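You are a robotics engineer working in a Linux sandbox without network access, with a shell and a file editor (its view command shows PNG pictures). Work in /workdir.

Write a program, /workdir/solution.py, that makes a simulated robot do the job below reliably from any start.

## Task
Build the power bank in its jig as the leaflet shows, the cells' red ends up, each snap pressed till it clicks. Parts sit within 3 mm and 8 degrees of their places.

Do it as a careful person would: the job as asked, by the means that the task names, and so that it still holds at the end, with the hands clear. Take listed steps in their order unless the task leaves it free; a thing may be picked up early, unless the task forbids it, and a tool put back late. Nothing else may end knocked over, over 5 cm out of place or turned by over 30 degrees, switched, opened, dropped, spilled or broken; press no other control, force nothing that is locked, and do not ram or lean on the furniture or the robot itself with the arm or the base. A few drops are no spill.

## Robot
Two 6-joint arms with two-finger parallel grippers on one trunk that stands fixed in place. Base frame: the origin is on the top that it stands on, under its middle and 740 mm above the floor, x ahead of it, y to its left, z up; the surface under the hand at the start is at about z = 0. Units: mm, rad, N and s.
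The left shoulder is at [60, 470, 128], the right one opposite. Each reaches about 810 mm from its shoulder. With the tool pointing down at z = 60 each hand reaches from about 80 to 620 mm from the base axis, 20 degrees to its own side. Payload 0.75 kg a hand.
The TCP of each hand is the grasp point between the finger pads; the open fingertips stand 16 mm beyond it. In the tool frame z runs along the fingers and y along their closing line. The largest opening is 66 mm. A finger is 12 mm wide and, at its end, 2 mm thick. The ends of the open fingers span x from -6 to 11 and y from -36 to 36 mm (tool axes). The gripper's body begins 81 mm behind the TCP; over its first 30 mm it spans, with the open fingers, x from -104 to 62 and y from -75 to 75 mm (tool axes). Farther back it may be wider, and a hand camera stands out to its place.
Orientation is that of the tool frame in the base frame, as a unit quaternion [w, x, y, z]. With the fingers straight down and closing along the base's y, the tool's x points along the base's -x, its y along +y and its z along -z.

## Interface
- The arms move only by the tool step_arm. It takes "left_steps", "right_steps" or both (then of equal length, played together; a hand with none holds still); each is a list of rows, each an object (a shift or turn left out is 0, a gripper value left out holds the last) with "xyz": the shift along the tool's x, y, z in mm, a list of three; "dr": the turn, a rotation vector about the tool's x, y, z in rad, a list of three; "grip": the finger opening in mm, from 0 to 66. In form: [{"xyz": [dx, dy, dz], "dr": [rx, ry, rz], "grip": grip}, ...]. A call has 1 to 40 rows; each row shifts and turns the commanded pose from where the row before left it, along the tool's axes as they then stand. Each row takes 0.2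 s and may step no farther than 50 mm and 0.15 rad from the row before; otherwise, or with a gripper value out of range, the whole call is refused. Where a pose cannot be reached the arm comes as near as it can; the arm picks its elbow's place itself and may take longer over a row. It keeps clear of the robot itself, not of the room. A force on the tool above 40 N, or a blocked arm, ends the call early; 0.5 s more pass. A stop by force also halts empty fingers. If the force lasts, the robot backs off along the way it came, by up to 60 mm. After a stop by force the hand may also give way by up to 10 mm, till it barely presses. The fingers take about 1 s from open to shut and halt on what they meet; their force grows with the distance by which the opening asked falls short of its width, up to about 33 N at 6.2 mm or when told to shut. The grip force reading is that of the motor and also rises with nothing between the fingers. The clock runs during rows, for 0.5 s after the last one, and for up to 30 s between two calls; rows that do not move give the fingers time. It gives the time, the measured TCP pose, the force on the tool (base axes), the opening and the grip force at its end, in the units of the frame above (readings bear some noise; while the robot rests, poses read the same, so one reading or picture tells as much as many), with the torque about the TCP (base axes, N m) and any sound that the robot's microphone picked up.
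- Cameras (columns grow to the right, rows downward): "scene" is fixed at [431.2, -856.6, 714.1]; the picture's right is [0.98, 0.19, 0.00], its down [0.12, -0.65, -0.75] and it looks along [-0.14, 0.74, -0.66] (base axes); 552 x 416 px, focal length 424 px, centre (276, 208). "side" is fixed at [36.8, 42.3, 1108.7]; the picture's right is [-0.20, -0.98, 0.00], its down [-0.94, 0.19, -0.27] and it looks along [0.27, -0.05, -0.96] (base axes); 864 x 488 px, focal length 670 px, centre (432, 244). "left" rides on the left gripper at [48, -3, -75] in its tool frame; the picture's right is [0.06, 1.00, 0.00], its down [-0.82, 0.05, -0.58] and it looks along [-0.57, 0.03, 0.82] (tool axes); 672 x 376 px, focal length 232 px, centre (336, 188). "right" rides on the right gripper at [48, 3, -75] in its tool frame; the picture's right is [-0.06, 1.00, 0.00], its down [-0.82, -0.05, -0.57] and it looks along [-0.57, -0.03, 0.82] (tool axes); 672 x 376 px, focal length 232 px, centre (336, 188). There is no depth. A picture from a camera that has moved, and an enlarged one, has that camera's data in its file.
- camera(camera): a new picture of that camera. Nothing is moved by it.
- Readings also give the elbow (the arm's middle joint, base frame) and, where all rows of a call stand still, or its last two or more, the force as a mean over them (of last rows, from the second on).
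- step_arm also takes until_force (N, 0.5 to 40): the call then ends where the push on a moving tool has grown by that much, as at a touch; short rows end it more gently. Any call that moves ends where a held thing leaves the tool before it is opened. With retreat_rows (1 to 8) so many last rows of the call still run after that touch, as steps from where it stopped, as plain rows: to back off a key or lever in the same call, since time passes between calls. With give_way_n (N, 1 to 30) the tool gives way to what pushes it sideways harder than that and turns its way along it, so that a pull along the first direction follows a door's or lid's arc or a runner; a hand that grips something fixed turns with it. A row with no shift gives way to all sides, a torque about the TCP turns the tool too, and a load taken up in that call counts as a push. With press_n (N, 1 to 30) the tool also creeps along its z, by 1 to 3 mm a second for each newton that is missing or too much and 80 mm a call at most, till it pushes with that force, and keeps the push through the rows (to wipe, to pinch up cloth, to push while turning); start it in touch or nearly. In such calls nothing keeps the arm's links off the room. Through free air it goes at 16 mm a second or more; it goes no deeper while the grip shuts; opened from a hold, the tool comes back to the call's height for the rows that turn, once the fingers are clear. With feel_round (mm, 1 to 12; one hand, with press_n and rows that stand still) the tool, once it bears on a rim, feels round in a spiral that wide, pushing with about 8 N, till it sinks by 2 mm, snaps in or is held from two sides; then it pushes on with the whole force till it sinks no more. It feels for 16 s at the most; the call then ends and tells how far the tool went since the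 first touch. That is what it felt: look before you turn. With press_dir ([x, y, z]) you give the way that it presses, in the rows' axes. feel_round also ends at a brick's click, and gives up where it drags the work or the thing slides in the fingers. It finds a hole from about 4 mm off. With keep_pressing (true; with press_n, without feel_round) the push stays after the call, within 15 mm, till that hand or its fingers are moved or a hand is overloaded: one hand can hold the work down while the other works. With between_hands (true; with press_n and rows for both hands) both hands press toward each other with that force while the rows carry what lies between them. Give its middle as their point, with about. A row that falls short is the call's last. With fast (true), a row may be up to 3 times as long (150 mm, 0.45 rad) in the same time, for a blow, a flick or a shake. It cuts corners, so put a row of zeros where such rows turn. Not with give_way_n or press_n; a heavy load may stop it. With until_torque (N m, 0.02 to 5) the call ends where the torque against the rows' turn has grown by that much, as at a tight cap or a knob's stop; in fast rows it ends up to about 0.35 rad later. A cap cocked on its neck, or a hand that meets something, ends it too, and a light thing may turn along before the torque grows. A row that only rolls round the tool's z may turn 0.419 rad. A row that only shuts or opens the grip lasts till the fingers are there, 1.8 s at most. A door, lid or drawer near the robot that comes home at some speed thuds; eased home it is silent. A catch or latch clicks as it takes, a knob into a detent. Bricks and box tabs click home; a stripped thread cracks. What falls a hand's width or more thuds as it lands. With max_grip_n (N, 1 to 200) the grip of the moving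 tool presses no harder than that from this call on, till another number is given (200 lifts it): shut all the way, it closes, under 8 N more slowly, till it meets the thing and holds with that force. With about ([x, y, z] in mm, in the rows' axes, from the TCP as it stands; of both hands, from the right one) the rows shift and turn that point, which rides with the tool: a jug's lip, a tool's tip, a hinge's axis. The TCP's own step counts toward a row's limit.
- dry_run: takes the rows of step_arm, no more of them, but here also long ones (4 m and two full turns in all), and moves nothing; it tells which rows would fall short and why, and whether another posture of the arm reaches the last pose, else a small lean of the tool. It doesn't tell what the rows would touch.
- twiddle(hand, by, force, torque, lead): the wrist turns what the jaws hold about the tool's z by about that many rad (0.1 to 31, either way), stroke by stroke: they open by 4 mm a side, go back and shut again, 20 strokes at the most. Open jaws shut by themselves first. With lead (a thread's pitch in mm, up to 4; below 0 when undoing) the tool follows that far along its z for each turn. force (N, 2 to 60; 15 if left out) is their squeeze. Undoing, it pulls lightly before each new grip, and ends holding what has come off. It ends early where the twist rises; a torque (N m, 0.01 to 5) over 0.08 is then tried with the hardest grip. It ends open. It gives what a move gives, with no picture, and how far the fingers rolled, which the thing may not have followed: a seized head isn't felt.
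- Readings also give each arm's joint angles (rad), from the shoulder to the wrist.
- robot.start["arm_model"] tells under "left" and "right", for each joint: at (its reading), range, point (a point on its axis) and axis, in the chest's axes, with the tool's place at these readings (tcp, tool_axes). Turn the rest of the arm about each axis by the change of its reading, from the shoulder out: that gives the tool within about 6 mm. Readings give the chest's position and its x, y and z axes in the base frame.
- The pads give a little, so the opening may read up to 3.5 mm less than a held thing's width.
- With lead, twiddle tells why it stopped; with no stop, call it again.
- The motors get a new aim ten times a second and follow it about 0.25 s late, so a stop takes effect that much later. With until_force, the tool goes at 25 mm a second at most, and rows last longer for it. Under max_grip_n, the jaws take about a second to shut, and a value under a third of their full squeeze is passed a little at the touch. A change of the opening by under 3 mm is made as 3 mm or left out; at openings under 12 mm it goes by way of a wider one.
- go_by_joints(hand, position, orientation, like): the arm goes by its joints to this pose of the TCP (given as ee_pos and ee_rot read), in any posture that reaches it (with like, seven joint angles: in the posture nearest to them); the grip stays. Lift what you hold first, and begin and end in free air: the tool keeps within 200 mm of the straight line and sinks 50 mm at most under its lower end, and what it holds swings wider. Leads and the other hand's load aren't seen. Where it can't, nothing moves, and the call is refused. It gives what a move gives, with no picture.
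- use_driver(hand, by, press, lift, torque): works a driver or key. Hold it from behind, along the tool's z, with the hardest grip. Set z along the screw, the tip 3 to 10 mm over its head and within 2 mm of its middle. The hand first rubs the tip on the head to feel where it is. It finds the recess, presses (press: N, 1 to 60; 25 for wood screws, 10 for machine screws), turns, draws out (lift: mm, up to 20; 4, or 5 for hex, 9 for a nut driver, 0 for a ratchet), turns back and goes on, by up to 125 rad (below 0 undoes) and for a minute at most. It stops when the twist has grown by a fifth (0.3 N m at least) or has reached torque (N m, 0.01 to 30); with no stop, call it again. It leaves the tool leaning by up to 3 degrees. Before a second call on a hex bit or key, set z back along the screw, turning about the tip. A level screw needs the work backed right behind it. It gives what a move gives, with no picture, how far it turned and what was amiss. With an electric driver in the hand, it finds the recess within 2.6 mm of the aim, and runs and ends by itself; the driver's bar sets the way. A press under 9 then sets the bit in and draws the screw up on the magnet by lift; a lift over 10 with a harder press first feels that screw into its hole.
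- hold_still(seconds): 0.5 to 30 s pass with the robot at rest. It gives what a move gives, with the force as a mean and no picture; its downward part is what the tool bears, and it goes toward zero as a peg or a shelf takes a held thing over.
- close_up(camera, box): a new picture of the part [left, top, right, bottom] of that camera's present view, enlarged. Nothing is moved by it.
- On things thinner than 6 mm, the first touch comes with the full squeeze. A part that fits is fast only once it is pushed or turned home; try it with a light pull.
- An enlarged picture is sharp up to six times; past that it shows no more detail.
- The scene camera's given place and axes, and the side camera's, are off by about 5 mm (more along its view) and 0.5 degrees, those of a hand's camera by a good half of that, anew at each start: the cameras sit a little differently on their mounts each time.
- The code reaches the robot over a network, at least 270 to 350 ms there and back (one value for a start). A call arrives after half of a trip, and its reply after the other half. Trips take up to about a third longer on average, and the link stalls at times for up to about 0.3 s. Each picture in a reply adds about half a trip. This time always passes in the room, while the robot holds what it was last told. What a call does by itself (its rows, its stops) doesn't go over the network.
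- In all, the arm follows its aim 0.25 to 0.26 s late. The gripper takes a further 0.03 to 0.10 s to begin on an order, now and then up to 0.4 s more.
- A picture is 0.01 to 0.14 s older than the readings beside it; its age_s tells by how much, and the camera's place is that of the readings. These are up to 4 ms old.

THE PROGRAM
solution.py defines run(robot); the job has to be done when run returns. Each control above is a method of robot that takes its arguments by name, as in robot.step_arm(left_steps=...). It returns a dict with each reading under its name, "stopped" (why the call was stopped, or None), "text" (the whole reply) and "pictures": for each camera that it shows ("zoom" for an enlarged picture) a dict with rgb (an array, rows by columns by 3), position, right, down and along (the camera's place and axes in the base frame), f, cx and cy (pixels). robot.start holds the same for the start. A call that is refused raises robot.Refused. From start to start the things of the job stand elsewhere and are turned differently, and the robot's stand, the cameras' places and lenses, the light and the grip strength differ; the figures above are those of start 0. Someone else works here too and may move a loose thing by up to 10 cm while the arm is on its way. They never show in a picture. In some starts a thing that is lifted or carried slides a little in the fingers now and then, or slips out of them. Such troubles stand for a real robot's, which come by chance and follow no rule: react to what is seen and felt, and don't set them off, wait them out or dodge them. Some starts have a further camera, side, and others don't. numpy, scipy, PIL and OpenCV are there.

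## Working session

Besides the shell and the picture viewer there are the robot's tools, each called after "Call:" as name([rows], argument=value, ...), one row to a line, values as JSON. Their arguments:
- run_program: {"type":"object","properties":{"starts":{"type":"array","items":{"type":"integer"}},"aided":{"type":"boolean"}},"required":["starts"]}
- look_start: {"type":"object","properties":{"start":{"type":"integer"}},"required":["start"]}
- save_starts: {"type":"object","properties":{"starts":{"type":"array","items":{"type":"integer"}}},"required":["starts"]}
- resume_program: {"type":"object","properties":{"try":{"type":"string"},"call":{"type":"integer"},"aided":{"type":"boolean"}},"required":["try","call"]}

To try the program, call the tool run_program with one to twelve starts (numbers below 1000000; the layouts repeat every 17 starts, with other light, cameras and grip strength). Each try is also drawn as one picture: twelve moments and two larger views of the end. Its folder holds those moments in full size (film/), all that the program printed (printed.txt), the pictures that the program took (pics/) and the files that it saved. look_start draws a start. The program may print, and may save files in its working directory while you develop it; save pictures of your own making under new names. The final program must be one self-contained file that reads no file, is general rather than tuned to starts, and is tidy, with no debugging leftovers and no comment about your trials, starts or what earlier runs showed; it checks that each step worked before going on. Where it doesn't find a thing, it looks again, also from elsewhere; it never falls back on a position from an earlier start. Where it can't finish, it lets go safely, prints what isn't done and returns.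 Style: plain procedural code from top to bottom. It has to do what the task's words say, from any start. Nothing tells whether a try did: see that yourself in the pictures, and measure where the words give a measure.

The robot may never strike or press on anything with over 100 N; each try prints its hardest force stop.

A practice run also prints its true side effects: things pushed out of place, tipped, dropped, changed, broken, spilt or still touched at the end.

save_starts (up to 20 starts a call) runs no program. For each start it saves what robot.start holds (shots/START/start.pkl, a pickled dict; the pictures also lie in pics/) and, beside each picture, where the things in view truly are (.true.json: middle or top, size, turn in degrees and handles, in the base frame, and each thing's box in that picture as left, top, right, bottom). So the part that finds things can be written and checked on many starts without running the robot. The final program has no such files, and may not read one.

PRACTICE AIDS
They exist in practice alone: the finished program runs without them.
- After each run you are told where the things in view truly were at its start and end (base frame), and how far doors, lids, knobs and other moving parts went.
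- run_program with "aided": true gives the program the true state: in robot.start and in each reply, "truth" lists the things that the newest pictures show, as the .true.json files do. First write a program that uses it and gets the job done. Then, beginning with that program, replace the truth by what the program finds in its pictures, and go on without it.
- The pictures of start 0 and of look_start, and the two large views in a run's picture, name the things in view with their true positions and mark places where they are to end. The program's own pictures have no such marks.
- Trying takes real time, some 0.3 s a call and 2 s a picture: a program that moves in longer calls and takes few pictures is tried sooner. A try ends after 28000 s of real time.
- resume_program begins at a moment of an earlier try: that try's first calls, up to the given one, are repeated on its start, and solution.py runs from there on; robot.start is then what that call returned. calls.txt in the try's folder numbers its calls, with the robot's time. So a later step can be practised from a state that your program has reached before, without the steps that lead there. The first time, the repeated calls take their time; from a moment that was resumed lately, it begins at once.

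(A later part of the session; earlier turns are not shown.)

View /workdir/view/sc1.png

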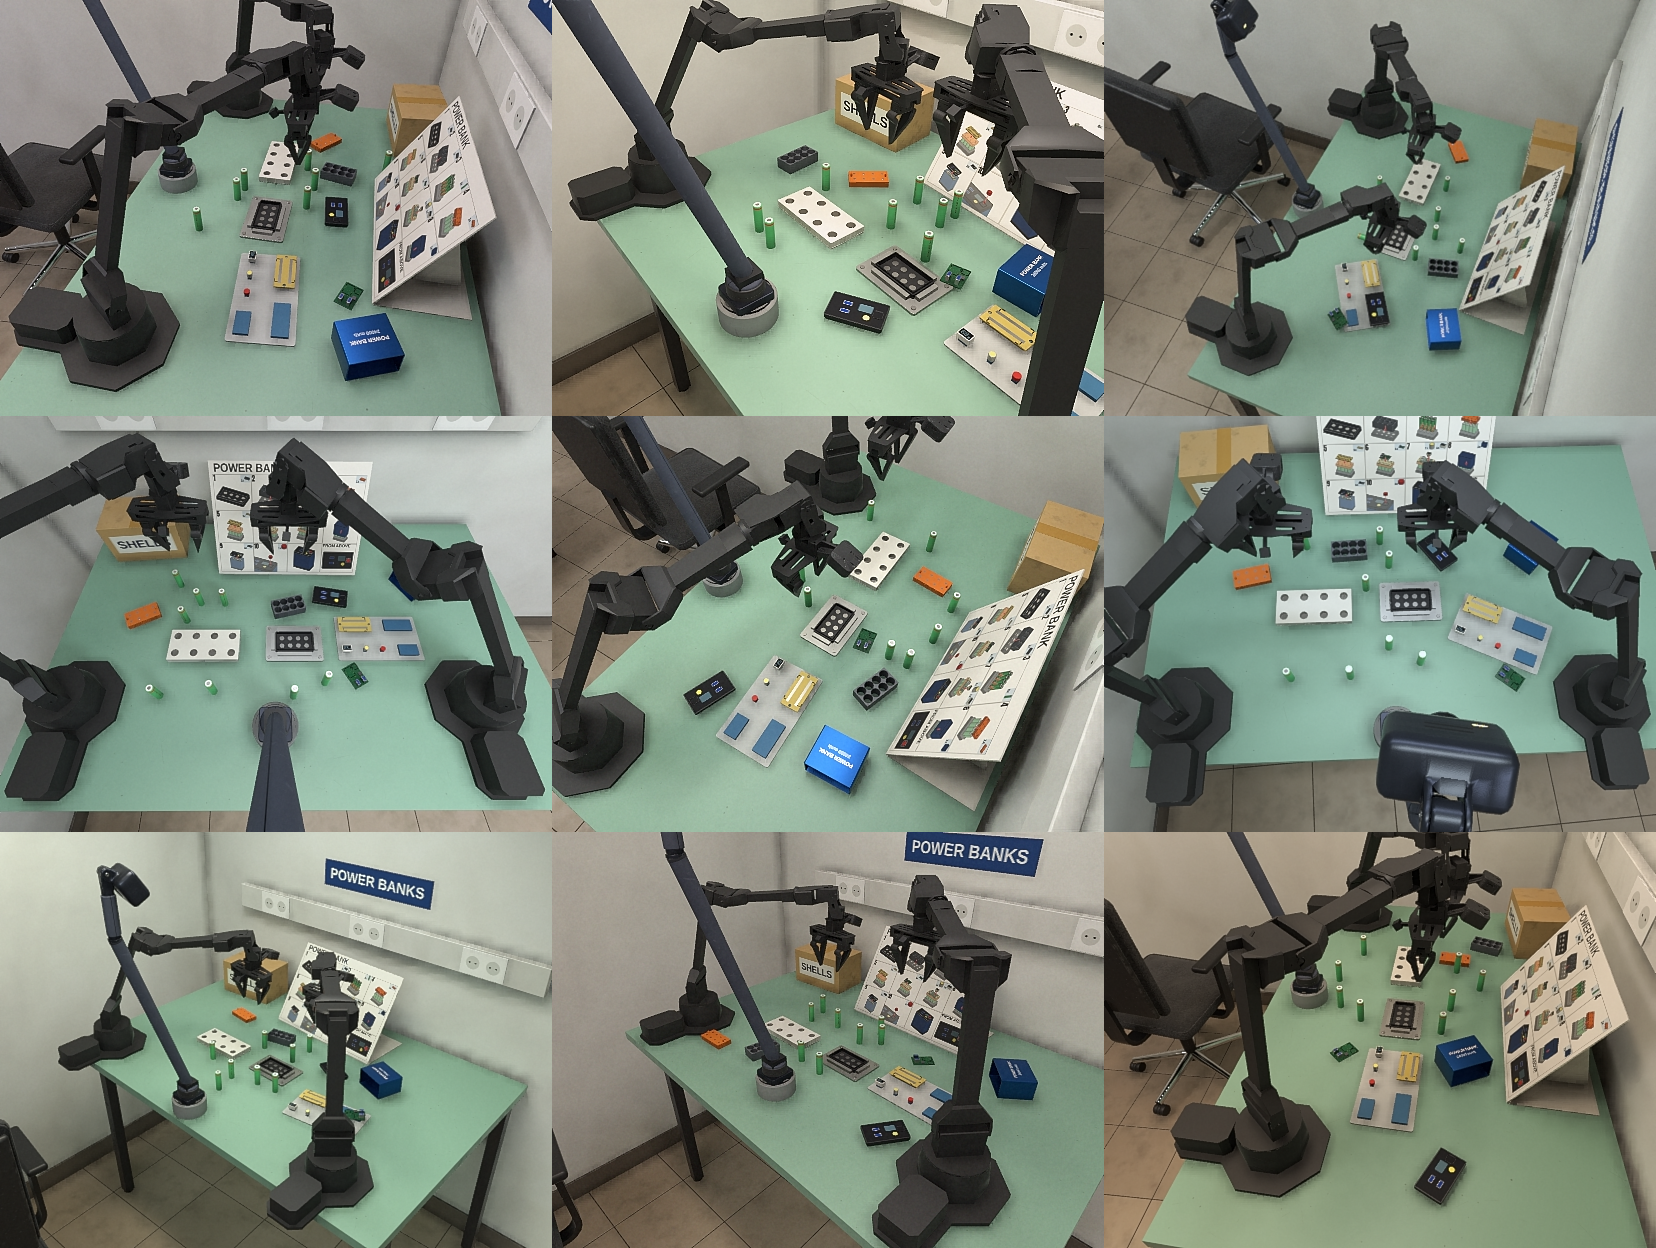

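View /workdir/view/sd1.png

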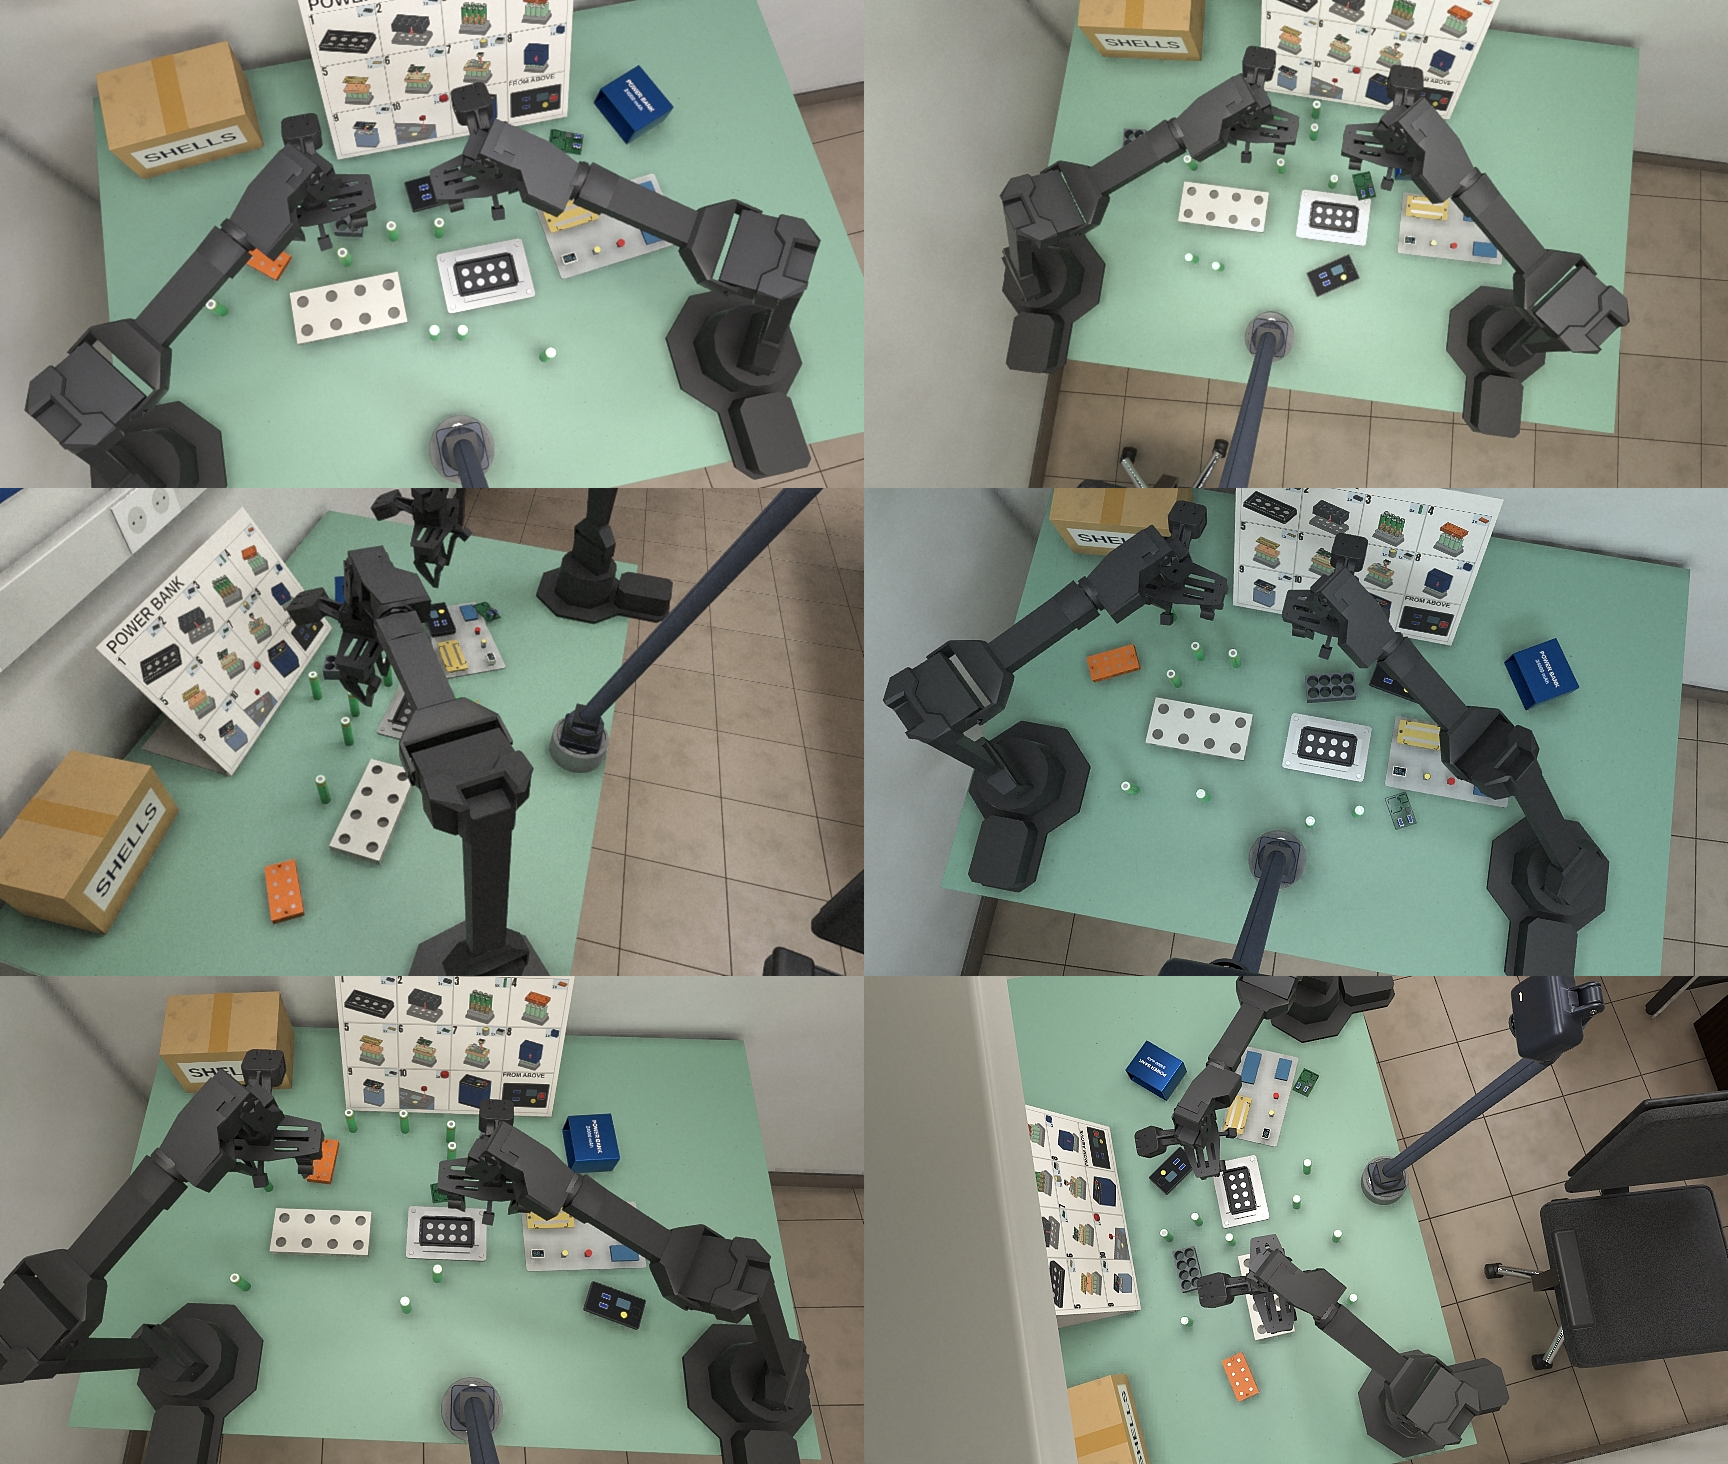

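```bash
cd /workdir; python3 -c "
import json,glob
for s in range(17):
    best={}
    for f in glob.glob(f'shots/{s}/pics/*.true.json'):
        for t in json.load(open(f))['things']:
            best[(t['name'],tuple(t['centre']))]=t
    print(s,'cells',[ (int(k[1][0]),int(k[1][1]),t['tilt']) if t['tilt'] else (int(k[1][0]),int(k[1][1])) for k,t in best.items() if k[0]=='round cell'])
    print('   ',' | '.join(f\"{k[0][:9]} {int(k[1][0])},{int(k[1][1])},{int(k[1][2])} y{int(t['yaw'])}\"+(f' t{t[\"tilt\"]}' if t['tilt'] else '') for k,t in best.items() if k[0]!='round cell'))
"
cat > solution.py <<'E'
import numpy as np
from PIL import Image
def run(robot):
    rows=[{"xyz":[40,0,-20]} for _ in range(3)]
    r=robot.step_arm(left_steps=[{"xyz":[30,45,-20]} for _ in range(4)],right_steps=[{"xyz":[30,-45,-20]} for _ in range(4)])
    print(r["text"]); print(r.keys(), r["pictures"].keys())
    r=robot.camera(camera="side")
    print(r["text"]); print(r.keys())
    for i,b in enumerate([[325,0,465,75],[445,0,585,75],[325,60,465,140],[445,60,585,140],[395,215,495,285],[515,210,655,290]]):
        r=robot.close_up(camera="side",box=b)
        print(r["text"],{k:(v.shape if k=='rgb' else v) for k,v in r["pictures"]["zoom"].items()})
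E
```

```text
0 cells [(364, 40), (174, -38), (113, -165), (354, -38), (336, 125), (294, 343), (552, 160), (183, 5)]
    lower cel 423,104,13 y166 | upper cel 373,265,11 y-130 | contact p 339,-266,14 y-84 | charging  476,-296,8 y67 | charge di 262,-242,18 y-84 | torch emi 267,-292,18 y-84 | blue slee 511,-422,28 y22 t90 | top cap 430,-48,8 y-85
1 cells [(127, 125), (137, 181), (336, 215), (336, -88), (461, 52), (354, 25), (485, -33), (436, -35)]
    lower cel 351,343,13 y6 | upper cel 432,180,11 y141 | contact p 310,-294,14 y-89 | charging  343,-156,11 y20 t6 | charge di 236,-264,18 y-89 | torch emi 237,-314,18 y-89 | blue slee 418,-258,28 y-174 t90 | top cap 141,-114,8 y-59
2 cells [(407, 110), (189, 157), (230, -46, 90), (423, 41), (391, -55), (512, 23), (396, 239)]
    lower cel 483,-61,13 y-164 | upper cel 385,413,11 y125 | contact p 287,-161,14 y-58 | charging  255,-331,14 y-38 t12 | charge di 208,-173,18 y-58 | torch emi 234,-216,18 y-58 | blue slee 546,-258,28 y-65 t90 | top cap 350,-262,14 y-58 | power kno 257,-254,16 y-58
3 cells [(74, -43), (285, 246), (343, 215), (410, 284), (342, 145), (75, 280), (86, 150), (107, -123)]
    lower cel 325,-37,13 y104 | upper cel 300,371,11 y117 | contact p 266,-216,14 y-90 | charging  125,-200,8 y29 | charge di 192,-184,18 y-90 | torch emi 192,-234,18 y-90 | blue slee 413,-410,28 y31 t90 | top cap 361,-160,8 y-101
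4 cells [(533, 247), (536, 142), (515, 49), (227, 65), (397, 401), (469, 46), (198, 415), (168, 118)]
    lower cel 487,-46,13 y72 | upper cel 456,299,11 y-5 | contact p 352,-144,14 y-86 | charging  401,53,8 y100 | charge di 275,-118,18 y-86 | torch emi 279,-167,18 y-86 | blue slee 503,-224,28 y6 t90 | top cap 188,-254,8 y-109
5 cells [(131, 100), (478, 208), (355, 58), (131, 237), (487, 20), (159, -64), (199, 8), (417, -1)]
    lower cel 457,99,13 y93 | upper cel 393,342,11 y102 | contact p 284,-223,14 y-116 | charging  115,-270,8 y-129 | charge di 231,-163,18 y-116 | torch emi 209,-208,18 y-116 | blue slee 442,-359,28 y136 t90 | top cap 449,-126,8 y34
6 cells [(192, 27), (391, -55), (227, 151), (123, 10), (391, 72), (223, -57), (476, -55), (231, -124)]
    lower cel 464,61,13 y-78 | upper cel 497,279,11 y-97 | contact p 274,-246,14 y-81 | charging  289,-379,20 y124 | charge di 196,-226,18 y-81 | torch emi 203,-276,18 y-81 | blue slee 464,-347,28 y-110 t90 | top cap 430,-195,8 y-117
7 cells [(127, -28), (384, 223), (344, 114), (319, -1), (133, 52), (362, -51), (314, 206), (403, -15)]
    lower cel 80,163,13 y-9 | upper cel 19,317,11 y92 | contact p 266,-216,14 y-90 | charging  373,-193,8 y-44 | charge di 192,-184,18 y-90 | torch emi 192,-234,18 y-90 | blue slee 429,-421,28 y-141 t90 | top cap 65,-302,8 y-34
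8 cells [(63, 92), (157, -70), (92, -24), (367, -88), (466, 108), (387, 7), (108, 238), (399, 186)]
    lower cel 488,324,13 y-18 | upper cel 392,242,11 y176 | contact p 299,-227,14 y-91 | charging  139,-193,8 y48 | charge di 225,-195,18 y-91 | torch emi 225,-245,18 y-91 | blue slee 421,-204,28 y-151 t90 | top cap 387,-487,8 y63
9 cells [(149, 272), (384, 64), (297, 108, 90), (418, 166), (280, 411), (158, 137), (360, 142), (126, -25)]
    lower cel 450,-7,13 y86 | upper cel 408,256,11 y128 | contact p 316,-166,14 y-90 | charging  407,-132,8 y-44 | charge di 242,-134,18 y-90 | torch emi 242,-184,18 y-90 | blue slee 435,-404,28 y-144 t90 | top cap 173,-311,11 y146 t3
10 cells [(406, 207), (472, -110), (401, 386), (396, 320), (282, 71), (397, 108), (406, 40), (213, 4)]
    lower cel 495,16,13 y33 | upper cel 508,252,11 y-72 | contact p 375,-260,14 y-91 | charging  226,-161,8 y123 | charge di 301,-228,18 y-91 | torch emi 301,-278,18 y-91 | blue slee 495,-244,28 y-5 t90 | top cap 88,-246,8 y-122
11 cells [(471, 179), (498, 291), (372, 59), (420, 7), (468, -118), (409, -106), (384, 158), (169, -148)]
    lower cel 140,208,13 y-12 | upper cel 438,380,11 y98 | contact p 366,-216,14 y-90 | charging  204,-373,8 y-66 | charge di 292,-184,18 y-90 | torch emi 292,-234,18 y-90 | blue slee 509,-312,28 y-13 t90 | top cap 320,-477,8 y40
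12 cells [(190, 362), (191, 143), (178, -142), (213, -72), (482, -26), (215, 104), (403, -39), (419, -116)]
    lower cel 401,371,13 y54 | upper cel 437,145,11 y160 | contact p 366,-216,14 y-90 | charging  197,-323,8 y-17 | charge di 292,-184,18 y-90 | torch emi 292,-234,18 y-90 | blue slee 328,-479,28 y-153 t90 | top cap 478,-331,8 y-13
13 cells [(527, 254), (87, 168), (409, -148), (187, -78), (436, 155), (269, -213, 85), (340, 56), (175, -11)]
    lower cel 386,-20,13 y95 | upper cel 346,285,11 y-2 | contact p 314,-286,14 y-87 | charging  361,-218,10 y-4 t8 | charge di 239,-258,18 y-87 | torch emi 242,-308,18 y-87 | blue slee 496,-481,28 y-13 t90 | top cap 112,-197,8 y-89
14 cells [(287, 69), (320, 109), (424, 257), (378, 124), (117, -44), (129, 38), (403, 175), (123, 276)]
    lower cel 33,126,13 y-22 | upper cel 205,356,11 y-160 | contact p 300,-248,14 y-85 | charging  419,-165,8 y109 | charge di 224,-224,18 y-85 | torch emi 228,-273,18 y-85 | blue slee -43,-196,28 y47 t90 | top cap 380,30,8 y-36
15 cells [(550, 306), (243, 79), (493, 77), (157, 7), (213, 144), (384, 156), (110, 190), (195, 28)]
    lower cel 415,76,13 y-54 | upper cel 396,469,11 y-117 | contact p 367,-98,14 y-90 | charging  183,-207,8 y-178 | charge di 293,-67,18 y-90 | torch emi 293,-117,18 y-90 | blue slee 502,-201,28 y70 t90 | top cap 231,-358,8 y26
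16 cells [(205, 206), (364, 177), (123, -35), (373, 235), (403, 185), (161, 279), (148, 86), (373, 354)]
    lower cel 457,368,13 y-80 | upper cel 423,75,11 y90 | contact p 337,-95,14 y-90 | charging  163,-240,8 y-20 | charge di 264,-63,18 y-90 | torch emi 263,-113,18 y-90 | blue slee 483,-229,28 y-110 t90 | top cap 337,-214,14 y-90
```

Call:
run_program(starts=[4], aided=true)

```text
start 4: the program crashed; ended at 0 s after 1 calls; force stops 0; side effects: none; picture: runs/002_start4/film.png
truly, at the start (base frame, mm): round cell middle [533.0, 247.0, 33.0], turned 94.0 degrees; round cell middle [536.0, 142.0, 33.0], turned 83.0 degrees; round cell middle [515.0, 49.0, 33.0], turned 69.0 degrees; round cell middle [227.0, 65.0, 33.0], turned -158.0 degrees; round cell middle [397.0, 401.0, 33.0], turned 155.0 degrees; round cell middle [469.0, 46.0, 33.0], turned -148.0 degrees; round cell middle [198.0, 415.0, 33.0], turned -167.0 degrees; round cell middle [168.0, 118.0, 33.0], turned -162.0 degrees; lower cell spacer middle [487.0, -46.0, 13.0], turned 72.0 degrees; upper cell spacer middle [456.0, 299.0, 11.0], turned -5.0 degrees; contact plate middle [352.0, -144.0, 14.0], turned -86.0 degrees; charging circuit middle [401.0, 53.0, 8.0], turned 100.0 degrees; charge display middle [275.0, -118.0, 18.0], turned -86.0 degrees; torch emitter middle [279.0, -167.0, 18.0], turned -86.0 degrees; blue sleeve middle [503.0, -224.0, 28.0], turned 6.0 degrees; top cap middle [188.0, -254.0, 8.0], turned -109.0 degrees
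truly, at the end (base frame, mm): round cell middle [533.0, 247.0, 33.0], turned 94.0 degrees; round cell middle [536.0, 142.0, 33.0], turned 83.0 degrees; round cell middle [515.0, 49.0, 33.0], turned 69.0 degrees; round cell middle [227.0, 65.0, 33.0], turned -158.0 degrees; round cell middle [397.0, 401.0, 33.0], turned 155.0 degrees; round cell middle [469.0, 46.0, 33.0], turned -148.0 degrees; round cell middle [198.0, 415.0, 33.0], turned -167.0 degrees; round cell middle [168.0, 118.0, 33.0], turned -162.0 degrees; lower cell spacer middle [487.0, -46.0, 13.0], turned 72.0 degrees; upper cell spacer middle [456.0, 299.0, 11.0], turned -5.0 degrees; contact plate middle [352.0, -144.0, 14.0], turned -86.0 degrees; charging circuit middle [401.0, 53.0, 8.0], turned 100.0 degrees; charge display middle [275.0, -118.0, 18.0], turned -86.0 degrees; torch emitter middle [279.0, -167.0, 18.0], turned -86.0 degrees; blue sleeve middle [503.0, -224.0, 28.0], turned 6.0 degrees; top cap middle [188.0, -254.0, 8.0], turned -109.0 degrees
Traceback (most recent call last):
  File "solution.py", line 5, in run
    r=robot.step_arm(left_steps=[{"xyz":[30,45,-20]} for _ in range(4)],right_steps=[{"xyz":[30,-45,-20]} for _ in range(4)])
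Refused: row 1 steps farther than a row can; nothing moved
```

```bash
cd /workdir; cat > solution.py <<'E'
import numpy as np
from PIL import Image
def run(robot):
    r=robot.step_arm(left_steps=[{"xyz":[20,30,-10]} for _ in range(6)],right_steps=[{"xyz":[20,-40,-20]} for _ in range(6)])
    print(r["text"]); print(r.keys(), r["pictures"].keys())
    r=robot.camera(camera="side")
    print(r["text"]); print(r.keys())
    for i,b in enumerate([[335,0,465,72],[445,0,575,72],[335,65,465,137],[445,65,575,137],[395,215,505,295],[515,215,655,300]]):
        r=robot.close_up(camera="side",box=b)
        print(r["text"],{k:(v.shape if k=='rgb' else v) for k,v in r["pictures"]["zoom"].items()})
E
```

```text
(no output)
```

Call:
run_program(starts=[4], aided=true)

```text
start 4: the program ran to its end; ended at 6 s after 8 calls; force stops 0; side effects: none; picture: runs/003_start4/film.png
truly, at the start (base frame, mm): round cell middle [533.0, 247.0, 33.0], turned 94.0 degrees; round cell middle [536.0, 142.0, 33.0], turned 83.0 degrees; round cell middle [515.0, 49.0, 33.0], turned 69.0 degrees; round cell middle [227.0, 65.0, 33.0], turned -158.0 degrees; round cell middle [397.0, 401.0, 33.0], turned 155.0 degrees; round cell middle [469.0, 46.0, 33.0], turned -148.0 degrees; round cell middle [198.0, 415.0, 33.0], turned -167.0 degrees; round cell middle [168.0, 118.0, 33.0], turned -162.0 degrees; lower cell spacer middle [487.0, -46.0, 13.0], turned 72.0 degrees; upper cell spacer middle [456.0, 299.0, 11.0], turned -5.0 degrees; contact plate middle [352.0, -144.0, 14.0], turned -86.0 degrees; charging circuit middle [401.0, 53.0, 8.0], turned 100.0 degrees; charge display middle [275.0, -118.0, 18.0], turned -86.0 degrees; torch emitter middle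 [279.0, -167.0, 18.0], turned -86.0 degrees; blue sleeve middle [503.0, -224.0, 28.0], turned 6.0 degrees; top cap middle [188.0, -254.0, 8.0], turned -109.0 degrees
truly, at the end (base frame, mm): round cell middle [533.0, 247.0, 33.0], turned 94.0 degrees; round cell middle [536.0, 142.0, 33.0], turned 83.0 degrees; round cell middle [515.0, 49.0, 33.0], turned 69.0 degrees; round cell middle [227.0, 65.0, 33.0], turned -158.0 degrees; round cell middle [397.0, 401.0, 33.0], turned 155.0 degrees; round cell middle [469.0, 46.0, 33.0], turned -148.0 degrees; round cell middle [198.0, 415.0, 33.0], turned -167.0 degrees; round cell middle [168.0, 118.0, 33.0], turned -162.0 degrees; lower cell spacer middle [487.0, -46.0, 13.0], turned 72.0 degrees; upper cell spacer middle [456.0, 299.0, 11.0], turned -5.0 degrees; contact plate middle [352.0, -144.0, 14.0], turned -86.0 degrees; charging circuit middle [401.0, 53.0, 8.0], turned 100.0 degrees; charge display middle [275.0, -118.0, 18.0], turned -86.0 degrees; torch emitter middle [279.0, -167.0, 18.0], turned -86.0 degrees; blue sleeve middle [503.0, -224.0, 28.0], turned 6.0 degrees; top cap middle [188.0, -254.0, 8.0], turned -109.0 degrees
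's z of: [1.92, -4.014]
chest position: [0.1, -0.0, 128.0]
chest axes: [[1.0, 0.0, 0.0], [0.0, 1.0, 0.0], [0.0, 0.0, 1.0]]
dict_keys(['stopped', 'text', 't', 'left_ee_pos', 'left_ee_rot', 'left_force', 'left_wrist_torque', 'left_opening', 'left_gripper_force', 'left_joint angles', 'left_elbow', 'right_ee_pos', 'right_ee_rot', 'right_force', 'right_wrist_torque', 'right_opening', 'right_gripper_force', 'right_joint angles', 'right_elbow', "left joints allow a turn about the tool's z of", "right joints allow a turn about the tool's z of", 'chest position', 'chest axes', 'truth', 'pictures']) dict_keys([])
taken
dict_keys(['stopped', 'text', 'taken', 'truth', 'pictures'])
6.65 times; it has an f, cx and cy of its own {'position': array([ -46.4,   56.8, 1022.6]), 'right': array([ 0.0393, -0.9992,  0.    ]), 'down': array([-0.9342, -0.0368, -0.3549]), 'along': array([ 0.3547,  0.014 , -0.9349]), 'f': 3791.0, 'cx': 644.7, 'cy': 1621.7, 'age_s': 0.107, 'rgb': (488, 864, 3)}
6.65 times; it has an f, cx and cy of its own {'position': array([ -46.4,   56.8, 1022.6]), 'right': array([ 0.0393, -0.9992,  0.    ]), 'down': array([-0.9342, -0.0368, -0.3549]), 'along': array([ 0.3547,  0.014 , -0.9349]), 'f': 3791.0, 'cx': -86.4, 'cy': 1621.7, 'age_s': 0.109, 'rgb': (488, 864, 3)}
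6.65 times; it has an f, cx and cy of its own {'position': array([ -46.4,   56.8, 1022.6]), 'right': array([ 0.0393, -0.9992,  0.    ]), 'down': array([-0.9342, -0.0368, -0.3549]), 'along': array([ 0.3547,  0.014 , -0.9349]), 'f': 3791.0, 'cx': 644.7, 'cy': 1194.4, 'age_s': 0.11, 'rgb': (488, 864, 3)}
6.65 times; it has an f, cx and cy of its own {'position': array([ -46.4,   56.8, 1022.6]), 'right': array([ 0.0393, -0.9992,  0.    ]), 'down': array([-0.9342, -0.0368, -0.3549]), 'along': array([ 0.3547,  0.014 , -0.9349]), 'f': 3791.0, 'cx': -86.4, 'cy': 1194.4, 'age_s': 0.111, 'rgb': (488, 864, 3)}
6.10 times; it has an f, cx and cy of its own {'position': array([ -46.4,   56.8, 1022.6]), 'right': array([ 0.0393, -0.9992,  0.    ]), 'down': array([-0.9342, -0.0368, -0.3549]), 'along': array([ 0.3547,  0.014 , -0.9349]), 'f': 3479.5, 'cx': 322.2, 'cy': 176.9, 'age_s': 0.113, 'rgb': (488, 864, 3)}
5.74 times; it has an f, cx and cy of its own {'position': array([ -46.4,   56.8, 1022.6]), 'right': array([ 0.0393, -0.9992,  0.    ]), 'down': array([-0.9342, -0.0368, -0.3549]), 'along': array([ 0.3547,  0.014 , -0.9349]), 'f': 3274.8, 'cx': -446.4, 'cy': 166.5, 'age_s': 0.104, 'rgb': (488, 864, 3)}
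```

```bash
cd /workdir; ls runs/003_start4 runs/003_start4/pics; head -30 runs/003_start4/printed.txt; cat > mont.py <<'E'
import sys, numpy as np
from PIL import Image
def mont(ims,n,name,scale=1.0):
    ims=[np.asarray(Image.open(i).convert('RGB')) if isinstance(i,str) else i for i in ims]
    h=max(i.shape[0] for i in ims); w=max(i.shape[1] for i in ims)
    r=(len(ims)+n-1)//n
    M=np.zeros((r*h,n*w,3),np.uint8)
    for i,im in enumerate(ims): M[i//n*h:i//n*h+im.shape[0],i%n*w:i%n*w+im.shape[1]]=im
    im=Image.fromarray(M)
    if scale!=1: im=im.resize((int(im.width*scale),int(im.height*scale)),Image.LANCZOS)
    im.save(name)
if __name__=='__main__':
    mont(sys.argv[4:],int(sys.argv[2]),sys.argv[1],float(sys.argv[3]))
E
python3 mont.py view/a.png 2 1 runs/003_start4/pics/*zoom*.png
```

```text
runs/003_start4:
calls.txt
film
film.png
pics
printed.txt
solution.py

runs/003_start4/pics:
000_left.json
000_left.png
000_right.json
000_right.png
000_scene.json
000_scene.png
000_side.json
000_side.png
002_side.json
002_side.png
003_zoom.json
003_zoom.png
004_zoom.json
004_zoom.png
005_zoom.json
005_zoom.png
006_zoom.json
006_zoom.png
007_zoom.json
007_zoom.png
008_zoom.json
008_zoom.png
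t: 1.9
left_ee_pos: [180.2, 476.3, 355.8]
left_ee_rot: [-0.004, 0.003, 1.0, -0.002]
left_force: [1.6, 0.4, -4.2]
left_wrist_torque: [0.05, -0.18, 0.03]
left_opening: 66.0
left_gripper_force: 0.0
left_joint angles: [-0.058, -0.654, 0.0, 1.689, 0.003, 2.117, -0.061]
left_elbow: [-74.9, 461.9, 401.9]
right_ee_pos: [173.1, -248.3, 335.9]
right_ee_rot: [0.0, -0.001, 1.0, -0.004]
right_force: [2.0, 4.2, 3.6]
right_wrist_torque: [0.2, -0.1, -0.02]
right_opening: 66.0
right_gripper_force: 0.1
right_joint angles: [1.101, -0.298, 0.0, 1.518, -0.003, 1.93, 1.098]
right_elbow: [45.9, -498.1, 431.9]
left joints allow a turn about the tool's z of: [2.967, -3.142]
right joints allow a turn about the tool's z of: [1.92, -4.014]
chest position: [0.1, -0.0, 128.0]
chest axes: [[1.0, 0.0, 0.0], [0.0, 1.0, 0.0], [0.0, 0.0, 1.0]]
dict_keys(['stopped', 'text', 't', 'left_ee_pos', 'left_ee_rot', 'left_force', 'left_wrist_torque', 'left_opening', 'left_gripper_force', 'left_joint angles', 'left_elbow', 'right_ee_pos', 'right_ee_rot', 'right_force', 'right_wrist_torque', 'right_opening', 'right_gripper_force', 'right_joint angles', 'right_elbow', "left joints allow a turn about the tool's z of", "right joints allow a turn about the tool's z of", 'chest position', 'chest axes', 'truth', 'pictures']) dict_keys([])
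taken
dict_keys(['stopped', 'text', 'taken', 'truth', 'pictures'])
6.65 times; it has an f, cx and cy of its own {'position': array([ -46.4,   56.8, 1022.6]), 'right': array([ 0.0393, -0.9992,  0.    ]), 'down': array([-0.9342, -0.0368, -0.3549]), 'along': array([ 0.3547,  0.014 , -0.9349]), 'f': 3791.0, 'cx': 644.7, 'cy': 1621.7, 'age_s': 0.107, 'rgb': (488, 864, 3)}
6.65 times; it has an f, cx and cy of its own {'position': array([ -46.4,   56.8, 1022.6]), 'right': array([ 0.0393, -0.9992,  0.    ]), 'down': array([-0.9342, -0.0368, -0.3549]), 'along': array([ 0.3547,  0.014 , -0.9349]), 'f': 3791.0, 'cx': -86.4, 'cy': 1621.7, 'age_s': 0.109, 'rgb': (488, 864, 3)}
6.65 times; it has an f, cx and cy of its own {'position': array([ -46.4,   56.8, 1022.6]), 'right': array([ 0.0393, -0.9992,  0.    ]), 'down': array([-0.9342, -0.0368, -0.3549]), 'along': array([ 0.3547,  0.014 , -0.9349]), 'f': 3791.0, 'cx': 644.7, 'cy': 1194.4, 'age_s': 0.11, 'rgb': (488, 864, 3)}
6.65 times; it has an f, cx and cy of its own {'position': array([ -46.4,   56.8, 1022.6]), 'right': array([ 0.0393, -0.9992,  0.    ]), 'down': array([-0.9342, -0.0368, -0.3549]), 'along': array([ 0.3547,  0.014 , -0.9349]), 'f': 3791.0, 'cx': -86.4, 'cy': 1194.4, 'age_s': 0.111, 'rgb': (488, 864, 3)}
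6.10 times; it has an f, cx and cy of its own {'position': array([ -46.4,   56.8, 1022.6]), 'right': array([ 0.0393, -0.9992,  0.    ]), 'down': array([-0.9342, -0.0368, -0.3549]), 'along': array([ 0.3547,  0.014 , -0.9349]), 'f': 3479.5, 'cx': 322.2, 'cy': 176.9, 'age_s': 0.113, 'rgb': (488, 864, 3)}
5.74 times; it has an f, cx and cy of its own {'position': array([ -46.4,   56.8, 1022.6]), 'right': array([ 0.0393, -0.9992,  0.    ]), 'down': array([-0.9342, -0.0368, -0.3549]), 'along': array([ 0.3547,  0.014 , -0.9349]), 'f': 3274.8, 'cx': -446.4, 'cy': 166.5, 'age_s': 0.104, 'rgb': (488, 864, 3)}
```

View /workdir/view/a.png

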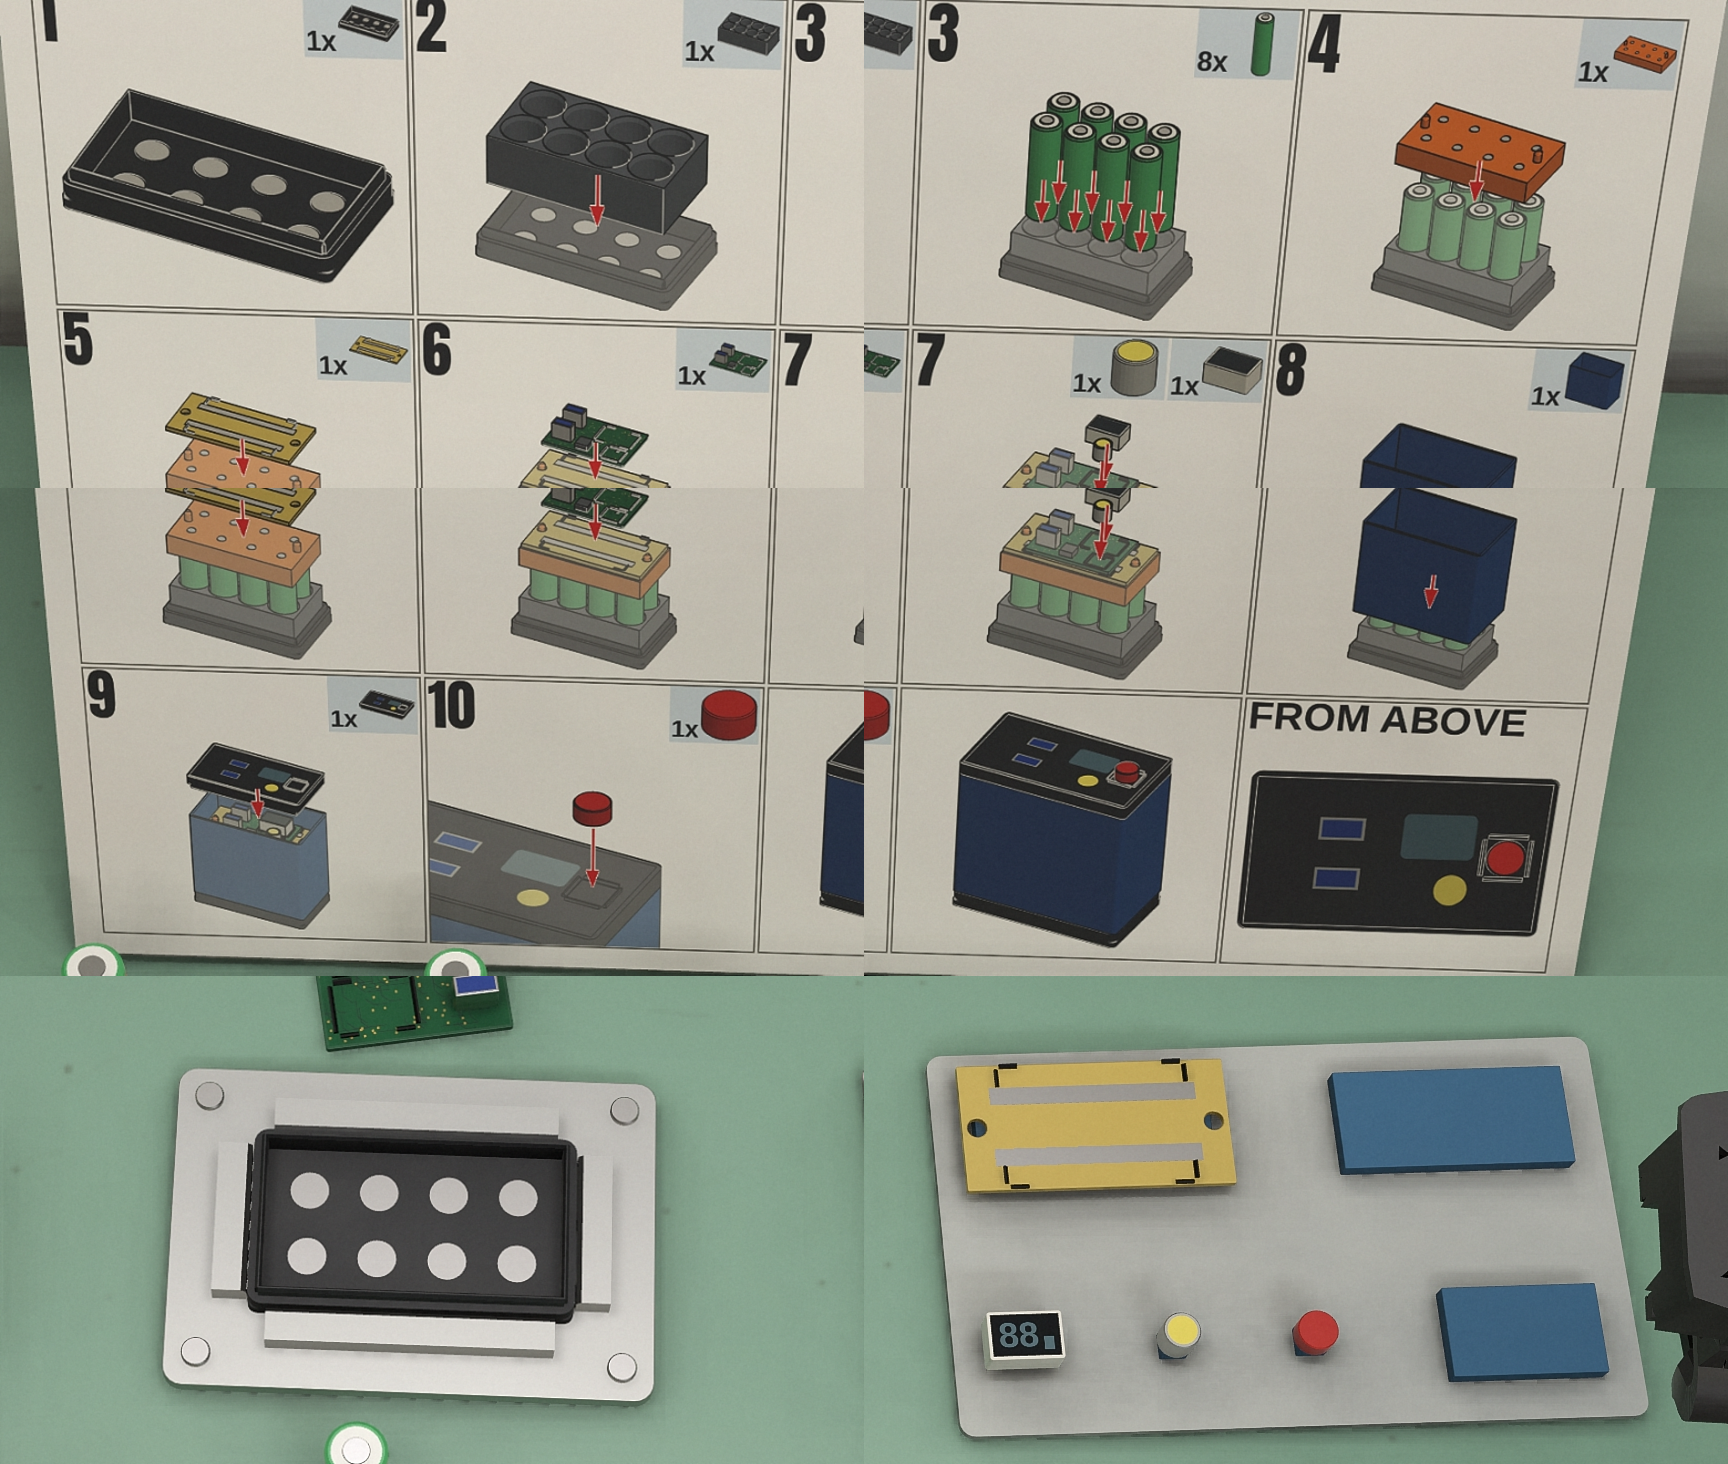

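View /workdir/runs/003_start4/film.png

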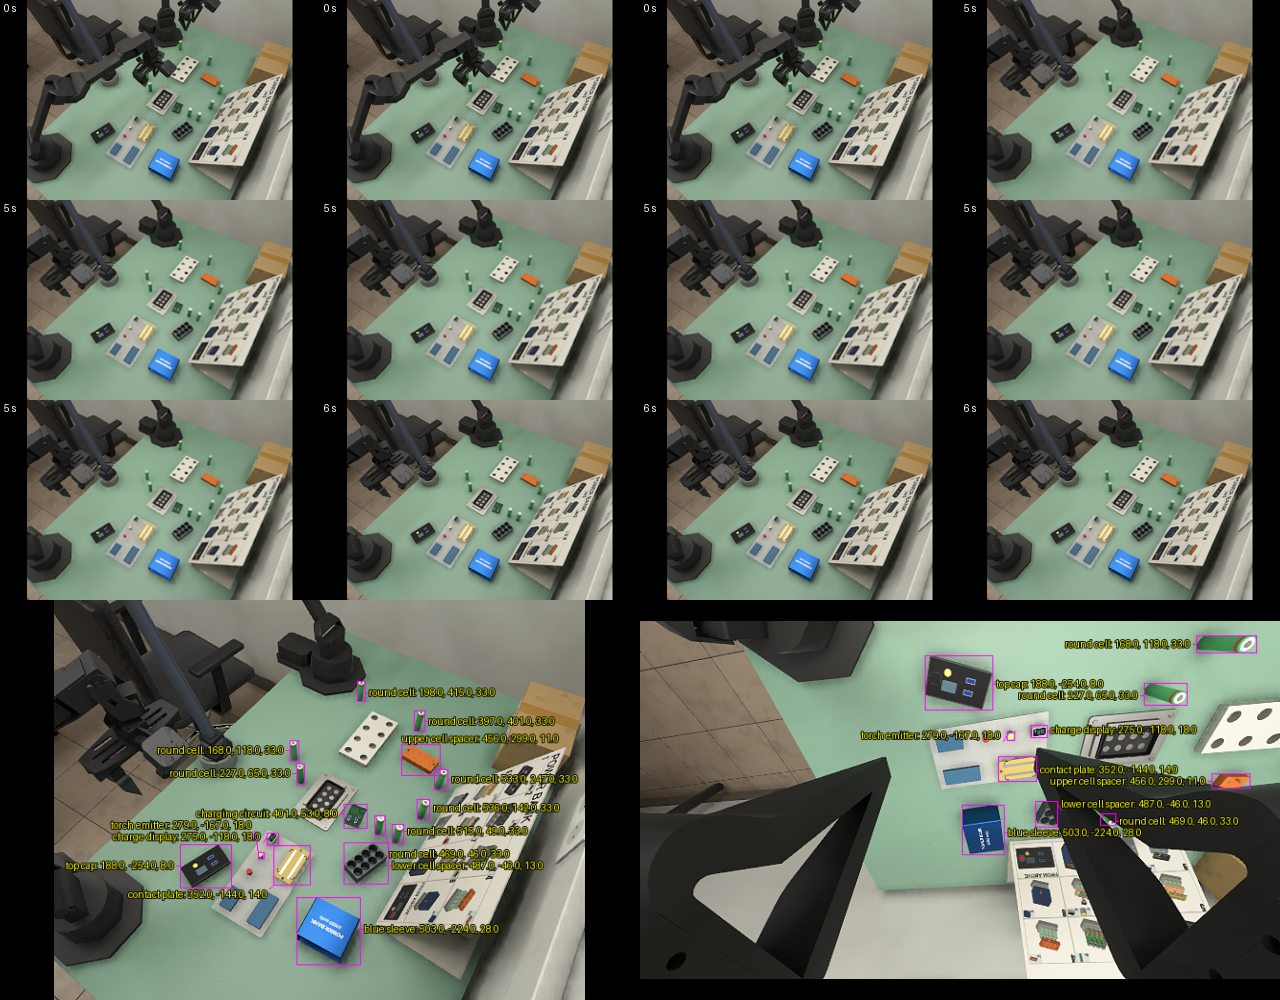

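```bash
cd /workdir; ls runs/003_start4/film; cat runs/003_start4/calls.txt | cut -c1-300; cat shots/2/pics/000_side.true.json | head -c 3000
```

```text
00_0s.png
01_0s.png
02_0s.png
03_5s.png
04_5s.png
05_5s.png
06_5s.png
07_5s.png
08_5s.png
09_6s.png
10_6s.png
11_6s.png
1 1.9 s step_arm
2 2.2 s camera
3 2.8 s close_up
4 3.3 s close_up
5 3.8 s close_up
6 4.3 s close_up
7 4.8 s close_up
8 5.3 s close_up
{"time_s": 0.0, "things": [{"name": "round cell", "centre": [407.0, 110.0, 33.0], "size": [18.0, 18.0, 65.0], "yaw": 161.0, "tilt": 0, "foot_top_z": [0.0, 65.0], "box": [340, 229, 354, 258]}, {"name": "round cell", "centre": [189.0, 157.0, 33.0], "size": [18.0, 18.0, 65.0], "yaw": 120.0, "tilt": 0, "foot_top_z": [0.0, 65.0]}, {"name": "round cell", "centre": [230.0, -46.0, 9.0], "size": [18.0, 18.0, 65.0], "yaw": 91.0, "tilt": 90, "foot_top_z": [-4.0, 22.0], "box": [455, 208, 480, 216]}, {"name": "round cell", "centre": [423.0, 41.0, 33.0], "size": [18.0, 18.0, 65.0], "yaw": -30.0, "tilt": 0, "foot_top_z": [0.0, 65.0], "box": [347, 203, 360, 229]}, {"name": "round cell", "centre": [391.0, -55.0, 33.0], "size": [18.0, 18.0, 65.0], "yaw": 5.0, "tilt": 0, "foot_top_z": [0.0, 65.0], "box": [383, 171, 393, 199]}, {"name": "round cell", "centre": [512.0, 23.0, 33.0], "size": [18.0, 18.0, 65.0], "yaw": 2.0, "tilt": 0, "foot_top_z": [0.0, 65.0], "box": [308, 183, 322, 212]}, {"name": "round cell", "centre": [396.0, 239.0, 33.0], "size": [18.0, 18.0, 65.0], "yaw": -127.0, "tilt": 0, "foot_top_z": [0.0, 65.0], "box": [315, 287, 331, 316]}, {"name": "lower cell spacer", "centre": [483.0, -61.0, 13.0], "size": [90.0, 47.0, 26.0], "yaw": -164.0, "tilt": 0, "foot_top_z": [0.0, 26.0], "box": [323, 167, 361, 192]}, {"name": "upper cell spacer", "centre": [385.0, 413.0, 11.0], "size": [90.0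, 47.0, 22.0], "yaw": 125.0, "tilt": 0, "foot_top_z": [0.0, 23.0], "box": [264, 371, 305, 437]}, {"name": "contact plate", "centre": [287.0, -161.0, 14.0], "size": [88.0, 44.0, 5.0], "yaw": -58.0, "tilt": 0, "foot_top_z": [12.0, 17.0], "box": [437, 152, 468, 184]}, {"name": "charging circuit", "centre": [255.0, -331.0, 14.0], "size": [60.0, 40.0, 15.0], "yaw": -38.0, "tilt": 12, "foot_top_z": [0.0, 28.0], "box": [472, 113, 501, 134]}, {"name": "charge display", "centre": [208.0, -173.0, 18.0], "size": [24.0, 16.0, 11.0], "yaw": -58.0, "tilt": 0, "foot_top_z": [12.0, 23.0], "box": [485, 164, 496, 177]}, {"name": "torch emitter", "centre": [234.0, -216.0, 18.0], "size": [12.0, 12.0, 11.0], "yaw": -58.0, "tilt": 0, "foot_top_z": [12.0, 23.0], "box": [481, 151, 487, 158]}, {"name": "blue sleeve", "centre": [546.0, -258.0, 28.0], "size": [100.0, 57.0, 84.0], "yaw": -65.0, "tilt": 90, "foot_top_z": [0.0, 57.0], "box": [334, 88, 345, 136]}, {"name": "top cap", "centre": [350.0, -262.0, 14.0], "size": [100.0, 57.0, 15.0], "yaw": -58.0, "tilt": 0, "foot_top_z": [6.0, 21.0], "box": [426, 114, 456, 150]}, {"name": "power knob", "centre": [257.0, -254.0, 16.0], "size": [13.0, 13.0, 7.0], "yaw": -58.0, "tilt": 0, "foot_top_z": [12.0, 19.0], "box": [475, 139, 481, 145]}]}
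```

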